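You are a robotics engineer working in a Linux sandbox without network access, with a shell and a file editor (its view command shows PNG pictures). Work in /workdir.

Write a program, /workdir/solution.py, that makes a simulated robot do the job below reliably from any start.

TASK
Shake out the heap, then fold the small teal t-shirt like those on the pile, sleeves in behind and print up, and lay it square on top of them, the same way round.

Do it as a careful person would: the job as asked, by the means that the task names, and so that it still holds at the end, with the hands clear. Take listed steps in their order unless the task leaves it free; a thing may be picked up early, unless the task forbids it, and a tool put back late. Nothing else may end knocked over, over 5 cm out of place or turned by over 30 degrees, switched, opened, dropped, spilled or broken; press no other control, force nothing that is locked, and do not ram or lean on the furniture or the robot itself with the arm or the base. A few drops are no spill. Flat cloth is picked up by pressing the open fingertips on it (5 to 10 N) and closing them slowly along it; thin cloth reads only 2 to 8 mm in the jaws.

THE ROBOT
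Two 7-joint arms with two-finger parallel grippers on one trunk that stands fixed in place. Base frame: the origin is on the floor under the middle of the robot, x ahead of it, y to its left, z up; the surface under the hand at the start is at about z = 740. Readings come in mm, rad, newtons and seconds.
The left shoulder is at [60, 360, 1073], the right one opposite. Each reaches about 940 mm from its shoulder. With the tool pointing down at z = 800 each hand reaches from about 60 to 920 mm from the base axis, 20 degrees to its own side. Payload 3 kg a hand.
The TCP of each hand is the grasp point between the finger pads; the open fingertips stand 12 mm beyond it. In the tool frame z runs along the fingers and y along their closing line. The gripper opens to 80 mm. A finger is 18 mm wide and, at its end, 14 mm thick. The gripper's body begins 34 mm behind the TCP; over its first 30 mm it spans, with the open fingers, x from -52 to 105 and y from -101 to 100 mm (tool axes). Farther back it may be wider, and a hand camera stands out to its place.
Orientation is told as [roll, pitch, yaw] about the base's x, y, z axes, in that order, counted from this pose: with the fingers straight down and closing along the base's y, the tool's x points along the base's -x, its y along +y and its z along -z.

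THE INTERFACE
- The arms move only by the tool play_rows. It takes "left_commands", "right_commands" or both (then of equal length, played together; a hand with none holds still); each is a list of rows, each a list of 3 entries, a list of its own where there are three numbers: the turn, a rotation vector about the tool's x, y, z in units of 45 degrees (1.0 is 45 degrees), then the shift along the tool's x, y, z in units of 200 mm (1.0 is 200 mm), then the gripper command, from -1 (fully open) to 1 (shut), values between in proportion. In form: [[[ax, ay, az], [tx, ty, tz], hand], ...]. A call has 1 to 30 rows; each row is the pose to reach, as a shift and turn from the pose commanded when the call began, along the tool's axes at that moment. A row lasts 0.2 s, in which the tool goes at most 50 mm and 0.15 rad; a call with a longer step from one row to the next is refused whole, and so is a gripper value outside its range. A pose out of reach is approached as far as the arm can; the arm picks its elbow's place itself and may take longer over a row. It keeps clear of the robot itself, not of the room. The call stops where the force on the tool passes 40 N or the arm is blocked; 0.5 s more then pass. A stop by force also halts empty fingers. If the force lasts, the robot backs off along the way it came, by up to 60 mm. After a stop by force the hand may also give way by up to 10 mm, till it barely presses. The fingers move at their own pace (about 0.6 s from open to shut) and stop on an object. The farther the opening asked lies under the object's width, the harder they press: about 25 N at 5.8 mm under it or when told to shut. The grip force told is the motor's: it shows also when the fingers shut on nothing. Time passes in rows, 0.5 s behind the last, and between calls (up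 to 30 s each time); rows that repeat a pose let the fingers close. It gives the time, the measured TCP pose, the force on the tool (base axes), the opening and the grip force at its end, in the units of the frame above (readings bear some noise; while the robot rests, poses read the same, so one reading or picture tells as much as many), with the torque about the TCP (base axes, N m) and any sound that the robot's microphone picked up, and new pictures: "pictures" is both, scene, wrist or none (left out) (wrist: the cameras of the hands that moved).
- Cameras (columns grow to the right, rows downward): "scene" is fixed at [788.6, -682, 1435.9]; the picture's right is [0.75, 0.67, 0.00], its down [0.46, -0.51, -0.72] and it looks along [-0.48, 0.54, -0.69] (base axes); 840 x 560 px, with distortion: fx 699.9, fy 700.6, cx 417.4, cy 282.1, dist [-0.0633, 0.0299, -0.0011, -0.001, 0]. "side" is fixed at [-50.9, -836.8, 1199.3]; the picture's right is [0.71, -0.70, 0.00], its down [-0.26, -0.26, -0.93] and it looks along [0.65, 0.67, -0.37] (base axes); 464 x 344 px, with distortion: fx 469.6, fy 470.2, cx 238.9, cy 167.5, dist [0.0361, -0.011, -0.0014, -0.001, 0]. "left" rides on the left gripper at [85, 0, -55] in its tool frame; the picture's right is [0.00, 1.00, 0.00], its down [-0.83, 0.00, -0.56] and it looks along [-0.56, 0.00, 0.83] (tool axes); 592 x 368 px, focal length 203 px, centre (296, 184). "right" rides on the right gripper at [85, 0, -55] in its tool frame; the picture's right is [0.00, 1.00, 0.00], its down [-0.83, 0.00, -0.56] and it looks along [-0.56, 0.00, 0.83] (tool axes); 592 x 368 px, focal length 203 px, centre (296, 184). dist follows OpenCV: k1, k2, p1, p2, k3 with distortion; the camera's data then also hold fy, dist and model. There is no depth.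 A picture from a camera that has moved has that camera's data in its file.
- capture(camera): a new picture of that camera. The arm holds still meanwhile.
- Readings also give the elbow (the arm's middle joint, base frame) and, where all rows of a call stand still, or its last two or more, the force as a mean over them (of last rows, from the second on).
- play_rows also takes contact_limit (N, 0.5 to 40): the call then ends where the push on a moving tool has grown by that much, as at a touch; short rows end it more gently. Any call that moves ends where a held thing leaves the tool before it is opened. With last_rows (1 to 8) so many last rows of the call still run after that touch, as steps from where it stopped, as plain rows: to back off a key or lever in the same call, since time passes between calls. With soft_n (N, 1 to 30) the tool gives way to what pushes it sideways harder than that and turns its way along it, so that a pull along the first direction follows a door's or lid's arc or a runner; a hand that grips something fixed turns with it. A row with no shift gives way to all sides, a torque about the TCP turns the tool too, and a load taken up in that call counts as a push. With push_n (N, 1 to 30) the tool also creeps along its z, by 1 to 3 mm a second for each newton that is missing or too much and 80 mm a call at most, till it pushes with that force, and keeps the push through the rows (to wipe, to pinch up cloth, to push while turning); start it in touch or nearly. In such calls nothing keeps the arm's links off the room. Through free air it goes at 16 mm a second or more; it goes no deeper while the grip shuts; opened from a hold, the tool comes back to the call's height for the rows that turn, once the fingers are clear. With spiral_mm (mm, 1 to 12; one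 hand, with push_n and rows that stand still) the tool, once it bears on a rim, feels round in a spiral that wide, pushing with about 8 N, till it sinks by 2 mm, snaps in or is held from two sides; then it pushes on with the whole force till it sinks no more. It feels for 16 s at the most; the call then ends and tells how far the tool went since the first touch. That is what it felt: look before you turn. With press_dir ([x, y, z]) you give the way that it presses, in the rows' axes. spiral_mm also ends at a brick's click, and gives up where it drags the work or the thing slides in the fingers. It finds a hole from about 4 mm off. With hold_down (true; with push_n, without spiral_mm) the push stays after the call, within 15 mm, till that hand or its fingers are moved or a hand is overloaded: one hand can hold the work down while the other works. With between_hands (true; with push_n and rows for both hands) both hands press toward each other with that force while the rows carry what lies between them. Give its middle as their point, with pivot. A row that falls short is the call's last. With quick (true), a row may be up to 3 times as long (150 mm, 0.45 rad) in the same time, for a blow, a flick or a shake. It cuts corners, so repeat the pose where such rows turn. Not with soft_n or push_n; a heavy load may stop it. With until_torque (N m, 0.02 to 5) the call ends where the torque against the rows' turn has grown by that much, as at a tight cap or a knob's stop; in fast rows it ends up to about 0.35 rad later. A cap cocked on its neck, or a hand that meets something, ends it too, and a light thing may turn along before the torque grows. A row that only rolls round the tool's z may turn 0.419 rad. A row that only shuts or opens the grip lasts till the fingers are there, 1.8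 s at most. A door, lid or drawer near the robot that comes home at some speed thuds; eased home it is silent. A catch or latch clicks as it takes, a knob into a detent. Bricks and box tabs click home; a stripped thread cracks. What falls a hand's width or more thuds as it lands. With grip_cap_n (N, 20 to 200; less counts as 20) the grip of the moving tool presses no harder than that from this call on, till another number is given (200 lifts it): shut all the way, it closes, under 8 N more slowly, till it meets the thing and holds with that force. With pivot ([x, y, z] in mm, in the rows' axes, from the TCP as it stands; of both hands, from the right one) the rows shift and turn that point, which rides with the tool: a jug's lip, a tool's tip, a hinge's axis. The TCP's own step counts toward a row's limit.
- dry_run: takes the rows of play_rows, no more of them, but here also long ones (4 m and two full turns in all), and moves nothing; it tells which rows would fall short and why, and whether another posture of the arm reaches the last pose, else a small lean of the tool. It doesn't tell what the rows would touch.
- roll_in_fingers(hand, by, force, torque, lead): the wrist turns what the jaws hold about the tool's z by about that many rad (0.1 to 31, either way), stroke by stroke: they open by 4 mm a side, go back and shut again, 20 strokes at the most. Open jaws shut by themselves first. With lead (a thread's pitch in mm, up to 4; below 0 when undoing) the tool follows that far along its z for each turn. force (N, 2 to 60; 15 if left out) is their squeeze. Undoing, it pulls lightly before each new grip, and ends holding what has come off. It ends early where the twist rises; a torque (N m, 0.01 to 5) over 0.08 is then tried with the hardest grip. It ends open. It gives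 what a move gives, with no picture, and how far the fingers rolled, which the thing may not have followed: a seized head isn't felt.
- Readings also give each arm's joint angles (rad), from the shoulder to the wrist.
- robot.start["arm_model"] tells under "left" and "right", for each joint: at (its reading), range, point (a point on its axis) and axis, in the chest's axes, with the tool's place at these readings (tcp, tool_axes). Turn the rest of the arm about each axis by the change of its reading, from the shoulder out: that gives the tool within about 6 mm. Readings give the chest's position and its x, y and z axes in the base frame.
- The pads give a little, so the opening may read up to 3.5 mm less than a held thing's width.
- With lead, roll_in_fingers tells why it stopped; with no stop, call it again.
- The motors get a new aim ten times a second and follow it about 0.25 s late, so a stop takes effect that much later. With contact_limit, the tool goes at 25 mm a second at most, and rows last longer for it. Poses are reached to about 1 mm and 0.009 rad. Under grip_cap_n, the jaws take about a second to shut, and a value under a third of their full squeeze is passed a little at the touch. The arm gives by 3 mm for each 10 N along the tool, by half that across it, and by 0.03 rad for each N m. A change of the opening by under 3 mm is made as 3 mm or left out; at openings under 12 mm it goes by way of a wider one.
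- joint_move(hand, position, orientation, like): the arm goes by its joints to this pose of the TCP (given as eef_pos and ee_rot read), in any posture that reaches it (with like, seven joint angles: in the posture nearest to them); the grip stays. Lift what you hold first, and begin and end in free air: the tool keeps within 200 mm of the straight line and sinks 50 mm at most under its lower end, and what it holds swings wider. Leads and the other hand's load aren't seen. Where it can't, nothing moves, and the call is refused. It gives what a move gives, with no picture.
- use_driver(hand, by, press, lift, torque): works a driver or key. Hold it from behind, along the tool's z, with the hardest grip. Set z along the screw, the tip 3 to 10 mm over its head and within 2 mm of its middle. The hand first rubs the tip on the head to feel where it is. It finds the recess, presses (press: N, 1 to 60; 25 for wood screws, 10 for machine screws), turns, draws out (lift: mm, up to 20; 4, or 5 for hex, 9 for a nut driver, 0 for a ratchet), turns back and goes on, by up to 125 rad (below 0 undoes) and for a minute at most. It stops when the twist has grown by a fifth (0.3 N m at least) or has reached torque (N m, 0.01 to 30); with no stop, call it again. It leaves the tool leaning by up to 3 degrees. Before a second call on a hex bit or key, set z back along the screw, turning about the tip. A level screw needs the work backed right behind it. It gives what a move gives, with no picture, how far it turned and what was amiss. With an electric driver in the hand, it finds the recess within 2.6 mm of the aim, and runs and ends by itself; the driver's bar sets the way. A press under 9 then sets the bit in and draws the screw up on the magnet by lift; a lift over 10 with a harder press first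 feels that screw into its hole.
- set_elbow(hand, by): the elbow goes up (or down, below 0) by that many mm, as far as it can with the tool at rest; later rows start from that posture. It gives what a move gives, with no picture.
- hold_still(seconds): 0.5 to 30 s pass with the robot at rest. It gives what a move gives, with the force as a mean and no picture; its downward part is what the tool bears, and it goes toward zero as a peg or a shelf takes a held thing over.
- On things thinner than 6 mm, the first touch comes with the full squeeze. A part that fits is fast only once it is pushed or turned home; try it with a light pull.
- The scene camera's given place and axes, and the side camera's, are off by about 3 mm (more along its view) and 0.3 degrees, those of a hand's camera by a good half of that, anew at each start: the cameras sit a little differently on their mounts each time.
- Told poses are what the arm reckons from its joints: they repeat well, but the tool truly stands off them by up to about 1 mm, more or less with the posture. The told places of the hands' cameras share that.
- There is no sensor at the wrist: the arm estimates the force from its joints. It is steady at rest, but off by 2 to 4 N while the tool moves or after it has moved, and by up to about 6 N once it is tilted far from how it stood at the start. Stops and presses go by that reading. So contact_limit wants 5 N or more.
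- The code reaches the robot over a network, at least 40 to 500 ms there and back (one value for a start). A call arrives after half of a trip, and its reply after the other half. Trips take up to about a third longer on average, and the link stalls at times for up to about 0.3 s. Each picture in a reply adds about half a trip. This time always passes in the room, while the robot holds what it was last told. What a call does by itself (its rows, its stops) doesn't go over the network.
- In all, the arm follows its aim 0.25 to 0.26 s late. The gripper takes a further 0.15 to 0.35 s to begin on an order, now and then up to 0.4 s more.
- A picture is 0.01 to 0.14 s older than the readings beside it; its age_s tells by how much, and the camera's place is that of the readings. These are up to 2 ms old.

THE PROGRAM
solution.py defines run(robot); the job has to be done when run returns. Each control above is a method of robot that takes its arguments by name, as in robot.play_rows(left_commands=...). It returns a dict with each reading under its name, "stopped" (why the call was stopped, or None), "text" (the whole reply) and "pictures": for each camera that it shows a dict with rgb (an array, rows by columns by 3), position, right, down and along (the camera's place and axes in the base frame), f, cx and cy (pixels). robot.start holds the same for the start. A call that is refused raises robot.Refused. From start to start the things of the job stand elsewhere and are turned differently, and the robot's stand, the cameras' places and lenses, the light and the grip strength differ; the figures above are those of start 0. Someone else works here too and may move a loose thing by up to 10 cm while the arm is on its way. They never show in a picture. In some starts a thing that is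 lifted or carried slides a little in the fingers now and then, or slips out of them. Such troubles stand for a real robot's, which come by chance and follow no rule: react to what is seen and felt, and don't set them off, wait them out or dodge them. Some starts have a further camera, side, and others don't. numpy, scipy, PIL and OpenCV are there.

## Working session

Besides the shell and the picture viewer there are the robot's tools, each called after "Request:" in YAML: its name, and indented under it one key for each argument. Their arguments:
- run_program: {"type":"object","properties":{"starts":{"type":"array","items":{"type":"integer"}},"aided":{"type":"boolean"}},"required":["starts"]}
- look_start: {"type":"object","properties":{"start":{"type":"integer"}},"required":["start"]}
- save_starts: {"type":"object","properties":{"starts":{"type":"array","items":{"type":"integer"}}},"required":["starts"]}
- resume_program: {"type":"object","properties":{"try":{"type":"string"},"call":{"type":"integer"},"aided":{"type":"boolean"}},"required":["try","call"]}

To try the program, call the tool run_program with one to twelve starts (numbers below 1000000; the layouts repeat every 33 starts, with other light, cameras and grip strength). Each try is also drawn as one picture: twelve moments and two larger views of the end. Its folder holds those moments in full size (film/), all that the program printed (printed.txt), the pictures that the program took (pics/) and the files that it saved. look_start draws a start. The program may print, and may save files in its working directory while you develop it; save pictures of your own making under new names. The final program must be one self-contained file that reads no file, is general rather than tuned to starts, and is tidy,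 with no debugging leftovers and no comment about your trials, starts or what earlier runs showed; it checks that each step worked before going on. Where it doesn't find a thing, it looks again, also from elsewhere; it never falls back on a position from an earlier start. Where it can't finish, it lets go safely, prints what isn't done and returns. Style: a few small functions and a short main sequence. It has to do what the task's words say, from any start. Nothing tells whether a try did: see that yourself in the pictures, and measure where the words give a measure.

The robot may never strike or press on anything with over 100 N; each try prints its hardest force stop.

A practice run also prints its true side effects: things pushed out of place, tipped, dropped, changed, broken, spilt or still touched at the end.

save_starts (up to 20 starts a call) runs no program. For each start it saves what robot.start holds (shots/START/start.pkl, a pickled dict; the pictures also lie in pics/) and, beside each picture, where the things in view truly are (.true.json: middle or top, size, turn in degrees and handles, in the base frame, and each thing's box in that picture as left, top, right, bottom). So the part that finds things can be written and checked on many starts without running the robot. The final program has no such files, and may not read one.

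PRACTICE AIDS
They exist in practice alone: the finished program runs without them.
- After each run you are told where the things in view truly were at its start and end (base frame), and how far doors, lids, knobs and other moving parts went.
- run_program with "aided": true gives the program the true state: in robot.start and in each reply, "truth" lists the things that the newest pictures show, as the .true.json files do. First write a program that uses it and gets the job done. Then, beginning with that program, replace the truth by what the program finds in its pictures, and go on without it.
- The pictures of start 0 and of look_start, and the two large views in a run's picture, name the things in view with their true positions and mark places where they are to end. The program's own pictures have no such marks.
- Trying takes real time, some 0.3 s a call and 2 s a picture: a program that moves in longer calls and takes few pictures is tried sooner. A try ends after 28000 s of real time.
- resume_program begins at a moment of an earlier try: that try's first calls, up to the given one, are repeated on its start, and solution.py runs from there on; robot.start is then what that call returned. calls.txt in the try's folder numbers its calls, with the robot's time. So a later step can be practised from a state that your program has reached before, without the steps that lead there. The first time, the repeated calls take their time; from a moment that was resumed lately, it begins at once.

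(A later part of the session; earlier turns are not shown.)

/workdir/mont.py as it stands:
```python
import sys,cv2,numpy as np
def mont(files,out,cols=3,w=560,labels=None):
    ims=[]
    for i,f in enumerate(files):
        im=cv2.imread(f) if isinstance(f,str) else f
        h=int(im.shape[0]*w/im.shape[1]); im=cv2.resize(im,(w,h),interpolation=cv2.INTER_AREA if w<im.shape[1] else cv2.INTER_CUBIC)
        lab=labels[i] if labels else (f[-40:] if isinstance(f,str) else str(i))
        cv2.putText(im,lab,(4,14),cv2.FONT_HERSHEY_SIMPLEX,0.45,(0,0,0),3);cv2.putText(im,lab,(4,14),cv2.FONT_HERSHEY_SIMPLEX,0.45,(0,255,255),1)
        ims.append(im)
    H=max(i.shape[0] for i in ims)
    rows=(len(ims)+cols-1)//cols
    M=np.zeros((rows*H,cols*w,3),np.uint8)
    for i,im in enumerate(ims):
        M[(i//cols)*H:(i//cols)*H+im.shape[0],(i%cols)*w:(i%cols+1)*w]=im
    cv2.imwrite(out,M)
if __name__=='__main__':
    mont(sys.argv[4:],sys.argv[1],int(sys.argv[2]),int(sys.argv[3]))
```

Request:
run_program:
  starts: [117,129,131,132,133,138,139,140,141,142,143,144]

```text
start 117: the program ran to its end; ended at 261 s after 119 calls; force stops 0; side effects: none; picture: runs/075_start117/film.png
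truly, at the start (base frame, mm): small teal t-shirt middle [693.0, -97.0, 774.0], its own corners (two of the hem, then the upper outer ends) [[789.0, -63.0, 743.0], [696.0, -62.0, 741.0], [622.0, -27.0, 744.0], [729.0, -192.0, 741.0]], the middle of its top edge [599.0, -140.0, 751.0], 23% lying open; folded teal t-shirt middle [819.0, -377.0, 774.0], turned -105.0 degrees
truly, at the end (base frame, mm): small teal t-shirt middle [810.0, -369.0, 796.0], its own corners (two of the hem, then the upper outer ends) [[931.0, -366.0, 794.0], [899.0, -436.0, 794.0], [836.0, -321.0, 799.0], [798.0, -422.0, 795.0]], the middle of its top edge [899.0, -395.0, 792.0], 27% lying open; folded teal t-shirt middle [820.0, -377.0, 774.0], turned -105.0 degrees; folded teal t-shirt middle [824.0, -374.0, 754.0], turned -107.0 degrees; shirt board middle [825.0, -375.0, 742.0], turned -106.0 degrees; flowered tea towel middle [1104.0, -441.0, 760.0], its own corners [[1224.0, -444.0, 741.0], [1142.0, -389.0, 741.0], [987.0, -489.0, 741.0], [1073.0, -388.0, 769.0]], 17% lying open
front 523.0 lane 44.0
grip 3.1 2.5 2 1 6 5; span 429 [2.9, 2.5]
lay 1.0 0.0 [604.  33.]
grip 2.5 2.7 2 4 4 6; hem 66 285 270
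lay 1.0 1.0 [534.  51.]
side left left [283. 215.] [ 25. 137.]
grip 3.4 2.3 -1 1 1 1;    before [84 88 89 90 89]
   widths [71 77 80 82 84] 1.0
side right right [ 283. -214.] [  20. -138.]
grip 3.1 3.1 5 2 4 3;   [66] right hand out of reach, approached as far as the arm can row 2 (row 2: the arm would meet the other arm; short by 4.0 mm and 0.017 rad)
   before [69 73 74 76 78] [88 92 88 85 81]
   widths [72 75 76 77 79] [86 89 87 84 80] 1.0
strip 81 385
grip 3.2 4.0 1 2 4 3; packet 84 209 0.9
pile [ 817. -375.] -109 1657 [-55.   2.]
grip 9.2 5 11; end [-98. -85.] [101.  88.] 2812 [-9. 18.]

start 129: the program ran to its end; ended at 245 s after 116 calls; force stops 0; side effects: none; picture: runs/075_start129/film.png
truly, at the start (base frame, mm): small teal t-shirt middle [491.0, -365.0, 774.0], its own corners (two of the hem, then the upper outer ends) [[584.0, -323.0, 743.0], [491.0, -329.0, 741.0], [414.0, -301.0, 744.0], [535.0, -456.0, 741.0]], the middle of its top edge [401.0, -416.0, 751.0], 23% lying open; folded teal t-shirt middle [527.0, -679.0, 774.0], turned -107.0 degrees; folded teal t-shirt middle [530.0, -676.0, 754.0], turned -110.0 degrees; shirt board middle [533.0, -677.0, 742.0], turned -109.0 degrees
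truly, at the end (base frame, mm): small teal t-shirt middle [508.0, -666.0, 795.0], its own corners (two of the hem, then the upper outer ends) [[634.0, -660.0, 796.0], [589.0, -754.0, 794.0], [521.0, -629.0, 797.0], [492.0, -700.0, 790.0]], the middle of its top edge [600.0, -694.0, 793.0], 29% lying open; folded teal t-shirt middle [527.0, -679.0, 774.0], turned -107.0 degrees; folded teal t-shirt middle [531.0, -676.0, 754.0], turned -110.0 degrees; shirt board middle [533.0, -677.0, 742.0], turned -109.0 degrees; flowered tea towel middle [805.0, -741.0, 760.0], its own corners [[924.0, -744.0, 741.0], [843.0, -688.0, 741.0], [688.0, -788.0, 741.0], [773.0, -687.0, 769.0]], 17% lying open
front 232.0 lane -27.0
grip 2.5 2.2 0 2 7 6; span 427 [2.5, 2.2]
lay 1.0 0.0 [378. -37.]
grip 2.5 2.2 4 4 4 5; hem 96 282 271
lay 1.0 1.0 [279. -22.]
side left right [283. 218.] [ 19. 136.]
grip 2.2 2.2 1 0 2 1;    before [99 98 97 95 95]
   widths [88 90 91 91 93] 0.99
side right left [ 283. -217.] [  20. -136.]
grip 3.0 2.5 0 2 2 3;    before [74 80 83 84 86] [100  99  94  92  93]
   widths [76 82 84 86 88] [99 98 93 90 91] 0.98
strip 89 393
grip 2.8 3.2 1 2 4 3; packet 93 214 0.92
pile [ 524. -676.] -112 1663 [-55.   2.]
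grip 9.0 4 11; end [-104.  -88.] [92. 93.] 1450 [-66.  12.]

start 131: the program ran to its end; ended at 276 s after 116 calls; force stops 0; side effects: none; picture: runs/075_start131/film.png
truly, at the start (base frame, mm): small teal t-shirt middle [604.0, -57.0, 774.0], its own corners (two of the hem, then the upper outer ends) [[703.0, -34.0, 743.0], [611.0, -22.0, 741.0], [541.0, 21.0, 744.0], [629.0, -155.0, 741.0]], the middle of its top edge [506.0, -90.0, 751.0], 23% lying open; folded teal t-shirt middle [629.0, -376.0, 774.0], turned -125.0 degrees; folded teal t-shirt middle [630.0, -372.0, 754.0], turned -128.0 degrees; shirt board middle [636.0, -376.0, 742.0], turned -126.0 degrees
truly, at the end (base frame, mm): small teal t-shirt middle [605.0, -364.0, 797.0], its own corners (two of the hem, then the upper outer ends) [[724.0, -392.0, 807.0], [661.0, -478.0, 791.0], [634.0, -322.0, 800.0], [571.0, -390.0, 794.0]], the middle of its top edge [668.0, -415.0, 799.0], 26% lying open; folded teal t-shirt middle [630.0, -376.0, 774.0], turned -125.0 degrees; folded teal t-shirt middle [631.0, -372.0, 754.0], turned -128.0 degrees; shirt board middle [636.0, -376.0, 742.0], turned -126.0 degrees; flowered tea towel middle [904.0, -441.0, 760.0], its own corners [[1024.0, -444.0, 741.0], [942.0, -388.0, 741.0], [788.0, -488.0, 741.0], [873.0, -387.0, 769.0]], 17% lying open
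front 334.0 lane 57.0
grip 2.2 2.2 3 2 5 7; span 431 [2.2, 2.2]
lay 1.0 0.0 [481.  44.]
grip 2.5 3.1 7 3 6 4; hem 112 281 269
lay 1.0 1.0 [365.  58.]
side left left [283. 215.] [ 21. 136.]
grip 3.6 2.2 4 5 3 5;    before [86 89 88 87 84]
   widths [72 78 79 80 80] 1.0
side right left [ 283. -214.] [  29. -139.]
grip 2.8 2.2 2 2 0 3;    before [74 76 75 74 73] [97 98 95 92 92]
   widths [76 79 78 78 77] [96 95 92 88 87] 1.0
strip 85 389
grip 6.2 3.1 4 3 4 4; packet 87 216 0.93
pile [ 627. -375.] -129 1635 [-56.   4.]
grip 10.9 3 11; end [-111.  -94.] [92. 82.] 175 [-67. -26.]

start 132: the program ran to its end; ended at 285 s after 118 calls; force stops 0; side effects: none; picture: runs/075_start132/film.png
truly, at the start (base frame, mm): small teal t-shirt middle [437.0, -487.0, 774.0], its own corners (two of the hem, then the upper outer ends) [[535.0, -458.0, 743.0], [443.0, -452.0, 741.0], [370.0, -413.0, 744.0], [468.0, -584.0, 741.0]], the middle of its top edge [341.0, -525.0, 751.0], 23% lying open; folded teal t-shirt middle [430.0, -768.0, 774.0], turned -86.0 degrees; folded teal t-shirt middle [436.0, -762.0, 754.0], turned -89.0 degrees; shirt board middle [435.0, -764.0, 742.0], turned -88.0 degrees
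truly, at the end (base frame, mm): small teal t-shirt middle [414.0, -773.0, 795.0], its own corners (two of the hem, then the upper outer ends) [[522.0, -721.0, 798.0], [513.0, -801.0, 793.0], [420.0, -729.0, 798.0], [410.0, -812.0, 794.0]], the middle of its top edge [511.0, -780.0, 801.0], 27% lying open; folded teal t-shirt middle [431.0, -768.0, 774.0], turned -86.0 degrees; shirt board middle [435.0, -764.0, 742.0], turned -88.0 degrees; flowered tea towel middle [805.0, -841.0, 760.0], its own corners [[924.0, -844.0, 741.0], [843.0, -788.0, 741.0], [688.0, -888.0, 741.0], [773.0, -787.0, 769.0]], 17% lying open
front 230.0 lane -122.0
grip 2.7 2.4 1 1 5 5; span 430 [2.7, 2.4]
lay 1.0 0.0 [ 382. -126.]
grip 2.0 2.7 5 5 5 5; hem 102 281 272
lay 1.0 1.0 [ 277. -123.]
side left right [283. 217.] [ 14. 137.]
grip 2.4 2.4 0 1 2 3;    before [98 98 97 93 91]
   widths [88 90 89 87 86] 0.99
side right right [ 283. -214.] [  21. -136.]
grip 4.1 2.4 1 0 0 1;    before [82 84 84 81 79] [89 96 96 95 95]
   widths [82 84 84 81 80] [89 96 96 95 94] 0.98
strip 89 393
grip 3.1 3.1 0 5 1 4; packet 93 203 0.92
pile [ 429. -765.] -90 1292 [-56.   5.]
grip 9.2 4 9; end [-101.  -96.] [94. 84.] 1294 [-54.   2.]

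start 133: the program ran to its end; ended at 280 s after 117 calls; force stops 0; side effects: none; picture: runs/075_start133/film.png
truly, at the start (base frame, mm): small teal t-shirt middle [639.0, -127.0, 774.0], its own corners (two of the hem, then the upper outer ends) [[740.0, -111.0, 743.0], [649.0, -93.0, 741.0], [582.0, -45.0, 744.0], [658.0, -227.0, 741.0]], the middle of its top edge [540.0, -153.0, 751.0], 23% lying open; folded teal t-shirt middle [667.0, -420.0, 774.0], turned -77.0 degrees; folded teal t-shirt middle [671.0, -410.0, 754.0], turned -79.0 degrees; shirt board middle [671.0, -415.0, 742.0], turned -78.0 degrees
truly, at the end (base frame, mm): small teal t-shirt middle [642.0, -422.0, 796.0], its own corners (two of the hem, then the upper outer ends) [[750.0, -376.0, 795.0], [764.0, -455.0, 793.0], [629.0, -382.0, 801.0], [648.0, -463.0, 798.0]], the middle of its top edge [728.0, -409.0, 798.0], 27% lying open; folded teal t-shirt middle [668.0, -420.0, 774.0], turned -77.0 degrees; folded teal t-shirt middle [671.0, -410.0, 754.0], turned -79.0 degrees; shirt board middle [671.0, -415.0, 742.0], turned -78.0 degrees; flowered tea towel middle [1054.0, -490.0, 760.0], its own corners [[1174.0, -493.0, 741.0], [1092.0, -438.0, 741.0], [938.0, -538.0, 741.0], [1023.0, -437.0, 769.0]], 17% lying open
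front 478.0 lane 5.0
grip 3.3 3.0 2 2 7 7; span 428 [3.3, 3.0]
lay 1.0 0.0 [609.  -4.]
grip 2.7 2.4 4 5 4 5; hem 111 278 269
lay 1.0 1.0 [490.  16.]
side left left [283. 215.] [ 30. 134.]
grip 2.8 2.9 1 5 2 6;    before [84 93 91 90 88]
   widths [66 79 80 82 83] 0.99
side right right [ 283. -212.] [  20. -140.]
grip 4.5 3.7 4 5 4 6;    before [67 75 74 75 76] [88 93 90 88 87]
   widths [69 77 78 79 81] [85 91 87 84 82] 0.98
strip 82 384
grip 3.3 3.9 1 3 2 5; packet 85 209 0.9
pile [ 663. -418.] -79 1656 [-56.   6.]
grip 10.5 6 10; end [-109.  -84.] [92. 86.] 175 [-69. -14.]

start 138: the program ran to its end; ended at 289 s after 116 calls; force stops 0; side effects: none; picture: runs/075_start138/film.png
truly, at the start (base frame, mm): small teal t-shirt middle [497.0, -69.0, 774.0], its own corners (two of the hem, then the upper outer ends) [[592.0, -32.0, 743.0], [500.0, -34.0, 741.0], [424.0, -1.0, 744.0], [536.0, -163.0, 741.0]], the middle of its top edge [405.0, -115.0, 751.0], 23% lying open; folded teal t-shirt middle [402.0, -331.0, 774.0], turned -76.0 degrees; folded teal t-shirt middle [406.0, -321.0, 754.0], turned -79.0 degrees; shirt board middle [406.0, -326.0, 742.0], turned -77.0 degrees; flowered tea towel middle [804.0, -441.0, 760.0], its own corners [[924.0, -444.0, 741.0], [842.0, -388.0, 741.0], [688.0, -488.0, 741.0], [773.0, -387.0, 769.0]], 17% lying open
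truly, at the end (base frame, mm): small teal t-shirt middle [390.0, -333.0, 795.0], its own corners (two of the hem, then the upper outer ends) [[484.0, -258.0, 790.0], [503.0, -346.0, 797.0], [372.0, -287.0, 798.0], [401.0, -372.0, 794.0]], the middle of its top edge [489.0, -320.0, 792.0], 28% lying open; folded teal t-shirt middle [403.0, -331.0, 774.0], turned -76.0 degrees; folded teal t-shirt middle [407.0, -322.0, 754.0], turned -79.0 degrees; shirt board middle [407.0, -327.0, 742.0], turned -77.0 degrees; flowered tea towel middle [804.0, -441.0, 760.0], its own corners [[924.0, -444.0, 741.0], [842.0, -388.0, 741.0], [688.0, -488.0, 741.0], [773.0, -387.0, 769.0]], 17% lying open
front 229.0 lane 88.0
grip 2.4 2.8 2 0 6 6; span 430 [2.6, 2.8]
lay 1.0 0.0 [383.  72.]
grip 1.8 1.8 8 3 8 4; hem 104 281 266
lay 1.0 1.0 [273.  88.]
side left left [283. 215.] [ 20. 135.]
grip 2.4 2.4 4 0 5 1;    before [84 87 86 85 82]
   widths [77 79 78 77 74] 1.0
side right left [ 283. -215.] [  23. -137.]
grip 2.6 2.8 5 3 5 2;    before [76 75 71 69 66] [ 97  99 100  97  97]
   widths [76 76 74 72 70] [97 98 98 94 93] 1.0
strip 86 385
grip 3.2 2.8 5 1 8 2; packet 89 202 0.9
pile [ 406. -332.] -80 1782 [-56.   3.]
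grip 8.4 4 10; end [-97. -92.] [101.  87.] 1684 [-55.   1.]

start 139: the program ran to its end; ended at 265 s after 119 calls; force stops 0; side effects: none; picture: runs/075_start139/film.png
truly, at the start (base frame, mm): small teal t-shirt middle [688.0, -91.0, 774.0], its own corners (two of the hem, then the upper outer ends) [[787.0, -65.0, 743.0], [695.0, -56.0, 741.0], [624.0, -15.0, 744.0], [716.0, -188.0, 745.0]], the middle of its top edge [591.0, -126.0, 751.0], 23% lying open; folded teal t-shirt middle [602.0, -294.0, 774.0], turned -84.0 degrees; folded teal t-shirt middle [608.0, -286.0, 754.0], turned -87.0 degrees; shirt board middle [607.0, -290.0, 742.0], turned -85.0 degrees
truly, at the end (base frame, mm): small teal t-shirt middle [591.0, -294.0, 796.0], its own corners (two of the hem, then the upper outer ends) [[698.0, -245.0, 796.0], [706.0, -333.0, 793.0], [585.0, -248.0, 798.0], [596.0, -330.0, 792.0]], the middle of its top edge [684.0, -285.0, 795.0], 26% lying open; folded teal t-shirt middle [603.0, -294.0, 774.0], turned -84.0 degrees; folded teal t-shirt middle [608.0, -286.0, 754.0], turned -87.0 degrees; shirt board middle [607.0, -290.0, 742.0], turned -85.0 degrees
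front 430.0 lane 122.0
grip 3.4 2.2 2 1 6 6; span 430 [3.4, 2.2]
lay 1.0 0.0 [586. 112.]
grip 2.4 2.4 6 3 5 5; hem 130 281 266
lay 1.0 1.0 [453. 125.]
side left left [283. 211.] [ 29. 136.]
grip 1.9 2.4 4 0 5 1;    before [93 93 92 90 87]
   widths [76 79 81 81 82] 1.0
side right right [ 283. -213.] [  23. -138.]
grip 3.8 2.4 2 3 2 4;    before [72 76 77 77 77] [83 86 86 84 85]
   widths [71 76 78 80 80] [84 87 85 81 81] 1.0
strip 82 380
grip 3.4 2.9 2 2 5 3; packet 86 201 0.9
pile [ 601. -294.] -87 1875 [-56.   5.]
grip 9.1 4 9; end [-97. -89.] [103.  84.] 1791 [-55.  13.]

start 140: the program ran to its end; ended at 254 s after 116 calls; force stops 0; side effects: none; picture: runs/075_start140/film.png
truly, at the start (base frame, mm): small teal t-shirt middle [468.0, -481.0, 774.0], its own corners (two of the hem, then the upper outer ends) [[564.0, -445.0, 743.0], [471.0, -446.0, 741.0], [396.0, -412.0, 744.0], [506.0, -575.0, 741.0]], the middle of its top edge [376.0, -526.0, 751.0], 23% lying open; wooden greeting tag middle [774.0, 65.0, 769.0], turned -90.0 degrees; posy block middle [862.0, 65.0, 766.0], turned -90.0 degrees; long-stemmed paper rose middle [957.0, 5.0, 799.0], turned -90.0 degrees; long-stemmed paper rose middle [957.0, 65.0, 799.0], turned -90.0 degrees; folded teal t-shirt middle [424.0, -776.0, 774.0], turned -122.0 degrees; posy board middle [872.0, 65.0, 756.0], turned -90.0 degrees; long-stemmed paper rose middle [957.0, 125.0, 799.0], turned -90.0 degrees; folded teal t-shirt middle [426.0, -772.0, 754.0], turned -125.0 degrees; shirt board middle [431.0, -776.0, 742.0], turned -124.0 degrees; gift tray middle [872.0, -185.0, 755.0], turned -90.0 degrees
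truly, at the end (base frame, mm): small teal t-shirt middle [416.0, -774.0, 797.0], its own corners (two of the hem, then the upper outer ends) [[530.0, -789.0, 796.0], [485.0, -865.0, 789.0], [446.0, -741.0, 798.0], [387.0, -797.0, 797.0]], the middle of its top edge [492.0, -837.0, 794.0], 27% lying open; folded teal t-shirt middle [425.0, -777.0, 774.0], turned -122.0 degrees; folded teal t-shirt middle [426.0, -772.0, 754.0], turned -125.0 degrees; shirt board middle [431.0, -776.0, 742.0], turned -124.0 degrees; flowered tea towel middle [805.0, -841.0, 760.0], its own corners [[924.0, -844.0, 741.0], [843.0, -788.0, 741.0], [688.0, -888.0, 741.0], [773.0, -787.0, 769.0]], 17% lying open
front 232.0 lane -119.0
grip 2.4 2.6 0 -2 5 7; span 429 [2.4, 2.4]
lay 1.0 0.0 [ 377. -133.]
grip 2.6 2.6 6 2 9 3; hem 95 290 270
lay 1.0 1.0 [ 275. -113.]
side left right [283. 211.] [ 24. 135.]
grip 3.4 2.6 0 2 1 2;    before [92 89 86 85 82]
   widths [84 82 79 78 77] 1.0
side right right [ 283. -213.] [  24. -140.]
grip 2.9 2.6 0 5 0 4;    before [73 73 73 75 74] [91 95 95 93 93]
   widths [73 73 74 75 74] [91 95 95 93 93] 1.0
strip 85 387
grip 4.5 3.0 2 10 3 6; packet 90 203 0.91
pile [ 424. -774.] -126 1571 [-56.   5.]
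grip 8.6 3 12; end [-96. -95.] [103.  80.] 1550 [-49.  -2.]

start 141: the program ran to its end; ended at 284 s after 116 calls; force stops 0; side effects: none; picture: runs/075_start141/film.png
truly, at the start (base frame, mm): small teal t-shirt middle [493.0, -446.0, 774.0], its own corners (two of the hem, then the upper outer ends) [[588.0, -407.0, 743.0], [495.0, -410.0, 741.0], [419.0, -379.0, 744.0], [534.0, -539.0, 741.0]], the middle of its top edge [402.0, -493.0, 751.0], 23% lying open; folded teal t-shirt middle [606.0, -715.0, 774.0], turned -79.0 degrees; folded teal t-shirt middle [611.0, -706.0, 754.0], turned -82.0 degrees; shirt board middle [611.0, -711.0, 742.0], turned -80.0 degrees
truly, at the end (base frame, mm): small teal t-shirt middle [598.0, -722.0, 796.0], its own corners (two of the hem, then the upper outer ends) [[687.0, -650.0, 793.0], [713.0, -723.0, 798.0], [587.0, -708.0, 795.0], [608.0, -758.0, 796.0]], the middle of its top edge [692.0, -715.0, 805.0], 27% lying open; folded teal t-shirt middle [607.0, -716.0, 774.0], turned -79.0 degrees; folded teal t-shirt middle [611.0, -706.0, 754.0], turned -82.0 degrees; shirt board middle [611.0, -711.0, 742.0], turned -80.0 degrees; flowered tea towel middle [855.0, -790.0, 761.0], its own corners [[974.0, -794.0, 741.0], [892.0, -739.0, 741.0], [738.0, -838.0, 741.0], [824.0, -737.0, 768.0]], 17% lying open
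front 281.0 lane -69.0
grip 2.7 3.0 0 4 5 6; span 431 [2.7, 3.4]
lay 1.0 0.0 [436. -91.]
grip 2.7 1.9 6 6 7 6; hem 120 277 265
lay 1.0 1.0 [314. -71.]
side left right [283. 213.] [ 22. 137.]
grip 4.9 3.4 6 4 5 6;    before [87 86 84 81 81]
   widths [74 76 76 76 78] 1.0
side right right [ 283. -213.] [  19. -137.]
grip 2.7 2.3 3 6 4 6;    before [67 69 68 68 69] [90 96 99 99 96]
   widths [65 69 69 71 74] [92 97 98 96 92] 1.0
strip 84 387
grip 4.6 2.7 2 3 5 6; packet 89 204 0.91
pile [ 609. -714.] -83 1723 [-57.   3.]
grip 9.5 8 9; end [ -97. -102.] [104.  82.] 1748 [-46. -12.]

start 142: the program ran to its end; ended at 294 s after 118 calls; force stops 0; side effects: none; picture: runs/075_start142/film.png
truly, at the start (base frame, mm): small teal t-shirt middle [446.0, -111.0, 774.0], its own corners (two of the hem, then the upper outer ends) [[546.0, -90.0, 743.0], [454.0, -77.0, 741.0], [385.0, -32.0, 744.0], [469.0, -210.0, 741.0]], the middle of its top edge [347.0, -141.0, 751.0], 23% lying open; folded teal t-shirt middle [517.0, -422.0, 774.0], turned -87.0 degrees; folded teal t-shirt middle [523.0, -417.0, 754.0], turned -90.0 degrees; shirt board middle [522.0, -418.0, 742.0], turned -89.0 degrees
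truly, at the end (base frame, mm): small teal t-shirt middle [499.0, -426.0, 797.0], its own corners (two of the hem, then the upper outer ends) [[606.0, -376.0, 802.0], [591.0, -455.0, 791.0], [494.0, -376.0, 806.0], [498.0, -474.0, 799.0]], the middle of its top edge [591.0, -435.0, 801.0], 25% lying open; folded teal t-shirt middle [517.0, -422.0, 774.0], turned -87.0 degrees; folded teal t-shirt middle [523.0, -417.0, 754.0], turned -90.0 degrees; shirt board middle [522.0, -418.0, 742.0], turned -89.0 degrees; flowered tea towel middle [854.0, -491.0, 760.0], its own corners [[974.0, -494.0, 741.0], [892.0, -438.0, 741.0], [738.0, -538.0, 741.0], [823.0, -437.0, 769.0]], 17% lying open
front 279.0 lane 0.0
grip 2.5 2.2 1 1 5 6; span 431 [2.5, 2.2]
lay 1.0 0.0 [421. -12.]
grip 1.8 2.2 4 4 6 4; hem 107 279 276
lay 1.0 1.0 [312.   8.]
side left right [283. 215.] [ 16. 138.]
grip 2.8 2.4 4 1 6 2;    before [98 96 92 89 85]
   widths [82 83 81 81 80] 1.0
side right left [ 283. -214.] [  22. -135.]
grip 2.8 2.2 0 2 2 3;    before [67 69 69 69 67] [101 101  98  95  95]
   widths [73 75 76 76 75] [95 95 91 88 87] 1.0
strip 84 391
grip 3.2 2.4 1 1 3 0; packet 87 205 0.91
pile [ 515. -420.] -91 1644 [-56.   3.]
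grip 7.8 4 10; end [-100.  -92.] [95. 80.] 1637 [-60.  -2.]

start 143: the program ran to its end; ended at 280 s after 134 calls; force stops 0; side effects: none; picture: runs/075_start143/film.png
truly, at the start (base frame, mm): small teal t-shirt middle [497.0, -75.0, 774.0], its own corners (two of the hem, then the upper outer ends) [[589.0, -32.0, 743.0], [497.0, -39.0, 741.0], [420.0, -11.0, 744.0], [541.0, -166.0, 741.0]], the middle of its top edge [407.0, -126.0, 751.0], 23% lying open; folded teal t-shirt middle [522.0, -322.0, 774.0], turned -111.0 degrees; folded teal t-shirt middle [526.0, -320.0, 754.0], turned -114.0 degrees; shirt board middle [529.0, -321.0, 742.0], turned -112.0 degrees
truly, at the end (base frame, mm): small teal t-shirt middle [519.0, -316.0, 796.0], its own corners (two of the hem, then the upper outer ends) [[640.0, -297.0, 789.0], [611.0, -377.0, 793.0], [515.0, -367.0, 796.0], [525.0, -282.0, 793.0]], the middle of its top edge [607.0, -345.0, 796.0], 27% lying open; folded teal t-shirt middle [523.0, -322.0, 774.0], turned -111.0 degrees; folded teal t-shirt middle [526.0, -320.0, 754.0], turned -114.0 degrees; shirt board middle [529.0, -321.0, 742.0], turned -112.0 degrees; flowered tea towel middle [904.0, -441.0, 760.0], its own corners [[1024.0, -444.0, 741.0], [942.0, -388.0, 741.0], [788.0, -488.0, 741.0], [873.0, -387.0, 769.0]], 17% lying open
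front 327.0 lane 103.0
grip 2.6 1.9 0 1 5 6; span 429 [2.6, 1.9]
lay 1.0 0.0 [467.  88.]
grip 2.4 1.9 6 4 5 5; hem 105 280 272
lay 1.0 0.6 [360. 108.]
grip 1.9 1.9 7 6 8 7; hem -2 371 283
lay 1.0 1.0 [363. 109.]
side left left [283. 165.] [ 14. 138.]
grip 5.5 2.6 6 8 9 7;    before [84 88 90 87 87]
   widths [68 74 76 75 75] 0.95
side right left [ 283. -187.] [  11. -139.]
grip 2.9 2.6 5 3 6 4;    before [68 69 69 66 65] [100  99  96  94  92]
   widths [70 72 73 70 71] [99 96 93 90 88] 0.95
strip 83 394
grip 3.4 3.4 2 2 5 4; packet 84 207 0.91
pile [ 524. -321.] -115 1672 [-56.   2.]
grip 7.7 6 10; end [-94. -92.] [106.  93.] 1572 [-50.   0.]

start 144: the program ran to its end; ended at 265 s after 118 calls; force stops 0; side effects: none; picture: runs/075_start144/film.png
truly, at the start (base frame, mm): small teal t-shirt middle [616.0, -64.0, 774.0], its own corners (two of the hem, then the upper outer ends) [[711.0, -25.0, 743.0], [618.0, -28.0, 741.0], [542.0, 3.0, 744.0], [656.0, -157.0, 741.0]], the middle of its top edge [524.0, -111.0, 751.0], 23% lying open; folded teal t-shirt middle [583.0, -328.0, 774.0], turned -110.0 degrees; folded teal t-shirt middle [586.0, -325.0, 754.0], turned -113.0 degrees; shirt board middle [589.0, -326.0, 742.0], turned -111.0 degrees; flowered tea towel middle [904.0, -441.0, 760.0], its own corners [[1024.0, -444.0, 741.0], [942.0, -388.0, 741.0], [788.0, -488.0, 741.0], [873.0, -387.0, 769.0]], 17% lying open
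truly, at the end (base frame, mm): small teal t-shirt middle [560.0, -324.0, 796.0], its own corners (two of the hem, then the upper outer ends) [[678.0, -334.0, 791.0], [647.0, -411.0, 796.0], [572.0, -277.0, 798.0], [546.0, -364.0, 794.0]], the middle of its top edge [638.0, -367.0, 799.0], 27% lying open; folded teal t-shirt middle [584.0, -328.0, 774.0], turned -110.0 degrees; folded teal t-shirt middle [587.0, -325.0, 754.0], turned -113.0 degrees; shirt board middle [589.0, -326.0, 742.0], turned -111.0 degrees; flowered tea towel middle [904.0, -441.0, 760.0], its own corners [[1024.0, -444.0, 741.0], [942.0, -388.0, 741.0], [788.0, -488.0, 741.0], [873.0, -387.0, 769.0]], 17% lying open
front 332.0 lane 94.0
grip 2.5 2.3 1 2 5 6; span 428 [2.5, 2.3]
lay 1.0 0.0 [478.  81.]
grip 2.7 2.3 6 5 5 6; hem 111 278 270
lay 1.0 1.0 [364.  95.]
side left left [283. 212.] [ 24. 136.]
grip 4.7 2.3 4 1 2 3;    before [84 87 85 84 81]
   widths [71 75 76 76 75] 1.0
side right left [ 283. -214.] [  28. -137.]
grip 2.5 2.5 6 2 3 4;    before [72 73 69 68 68] [100  98  96  93  93]
   widths [75 77 73 73 72] [96 94 92 89 89] 1.0
strip 83 385
grip 3.8 3.8 0 3 0 4; packet 86 207 0.94
pile [ 579. -330.] -113 1852 [-56.   4.]
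grip 11.0 4 10; end [-108.  -90.] [94. 82.] 271 [-61. -25.]
```

```bash
cd /workdir && python mont.py tmp/a.png 6 320 $(ls runs/075_*/d*end.jpg) $(for s in runs/075_*; do ls $s/d*side.jpg | tail -1; done)
```

```text
(no output)
```

View /workdir/tmp/a.png

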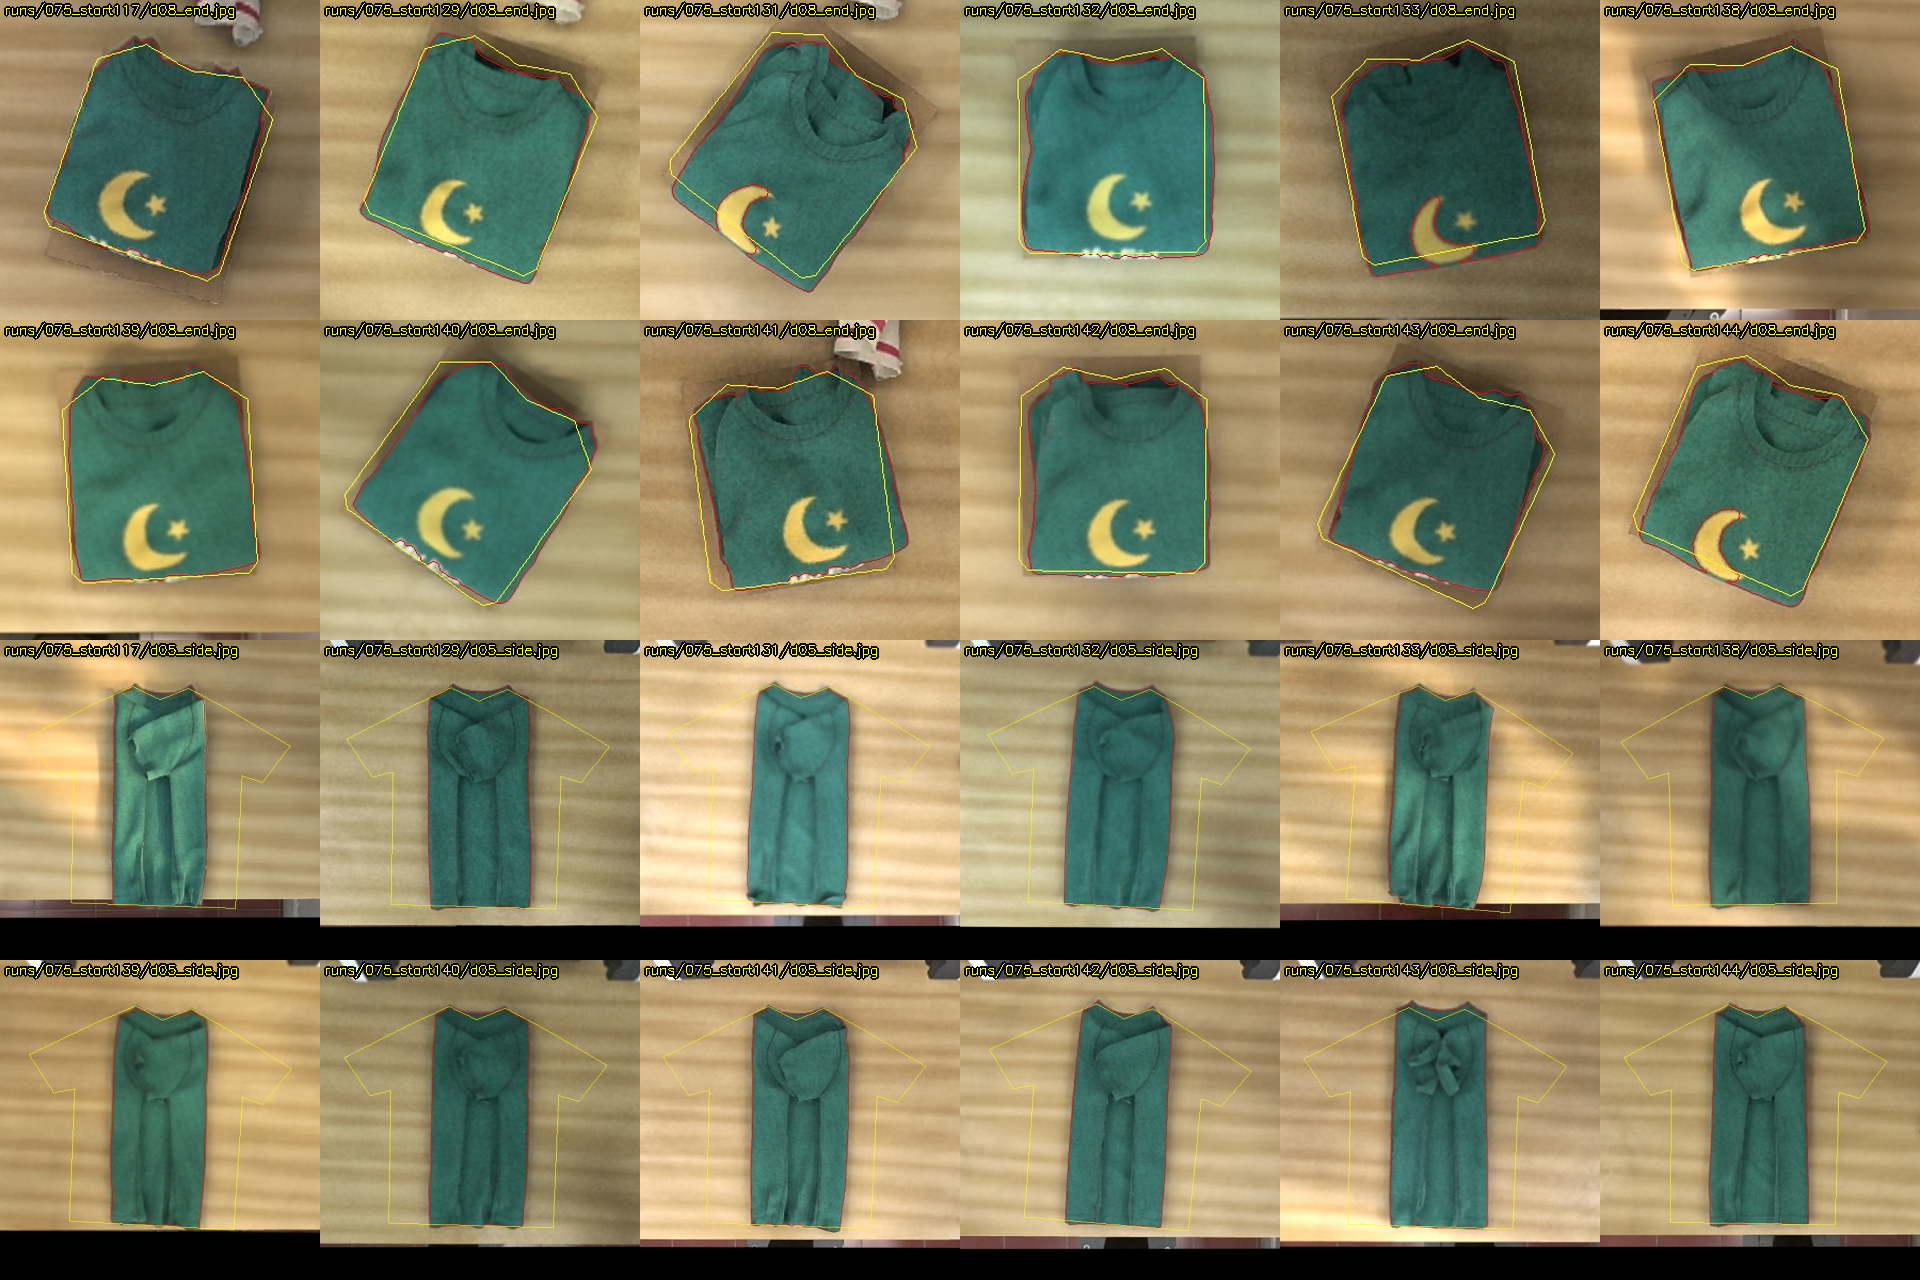

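```bash
cd /workdir && ls runs/075_start131/film; python - <<'E'
import cv2,numpy as np
for s in (131,):
    im=cv2.imread(f'runs/075_start{s}/film.png'); print(im.shape)
ims=[cv2.imread(f'runs/075_start{s}/film.png') for s in (131,141)]
h=ims[0].shape[0]
cv2.imwrite('tmp/a.png',np.vstack([im[int(h*0.58):] for im in ims]))
E
```

```text
00_0s.png
01_20s.png
02_37s.png
03_57s.png
04_80s.png
05_100s.png
06_118s.png
07_142s.png
08_168s.png
09_198s.png
10_236s.png
11_276s.png
(1000, 1280, 3)
```

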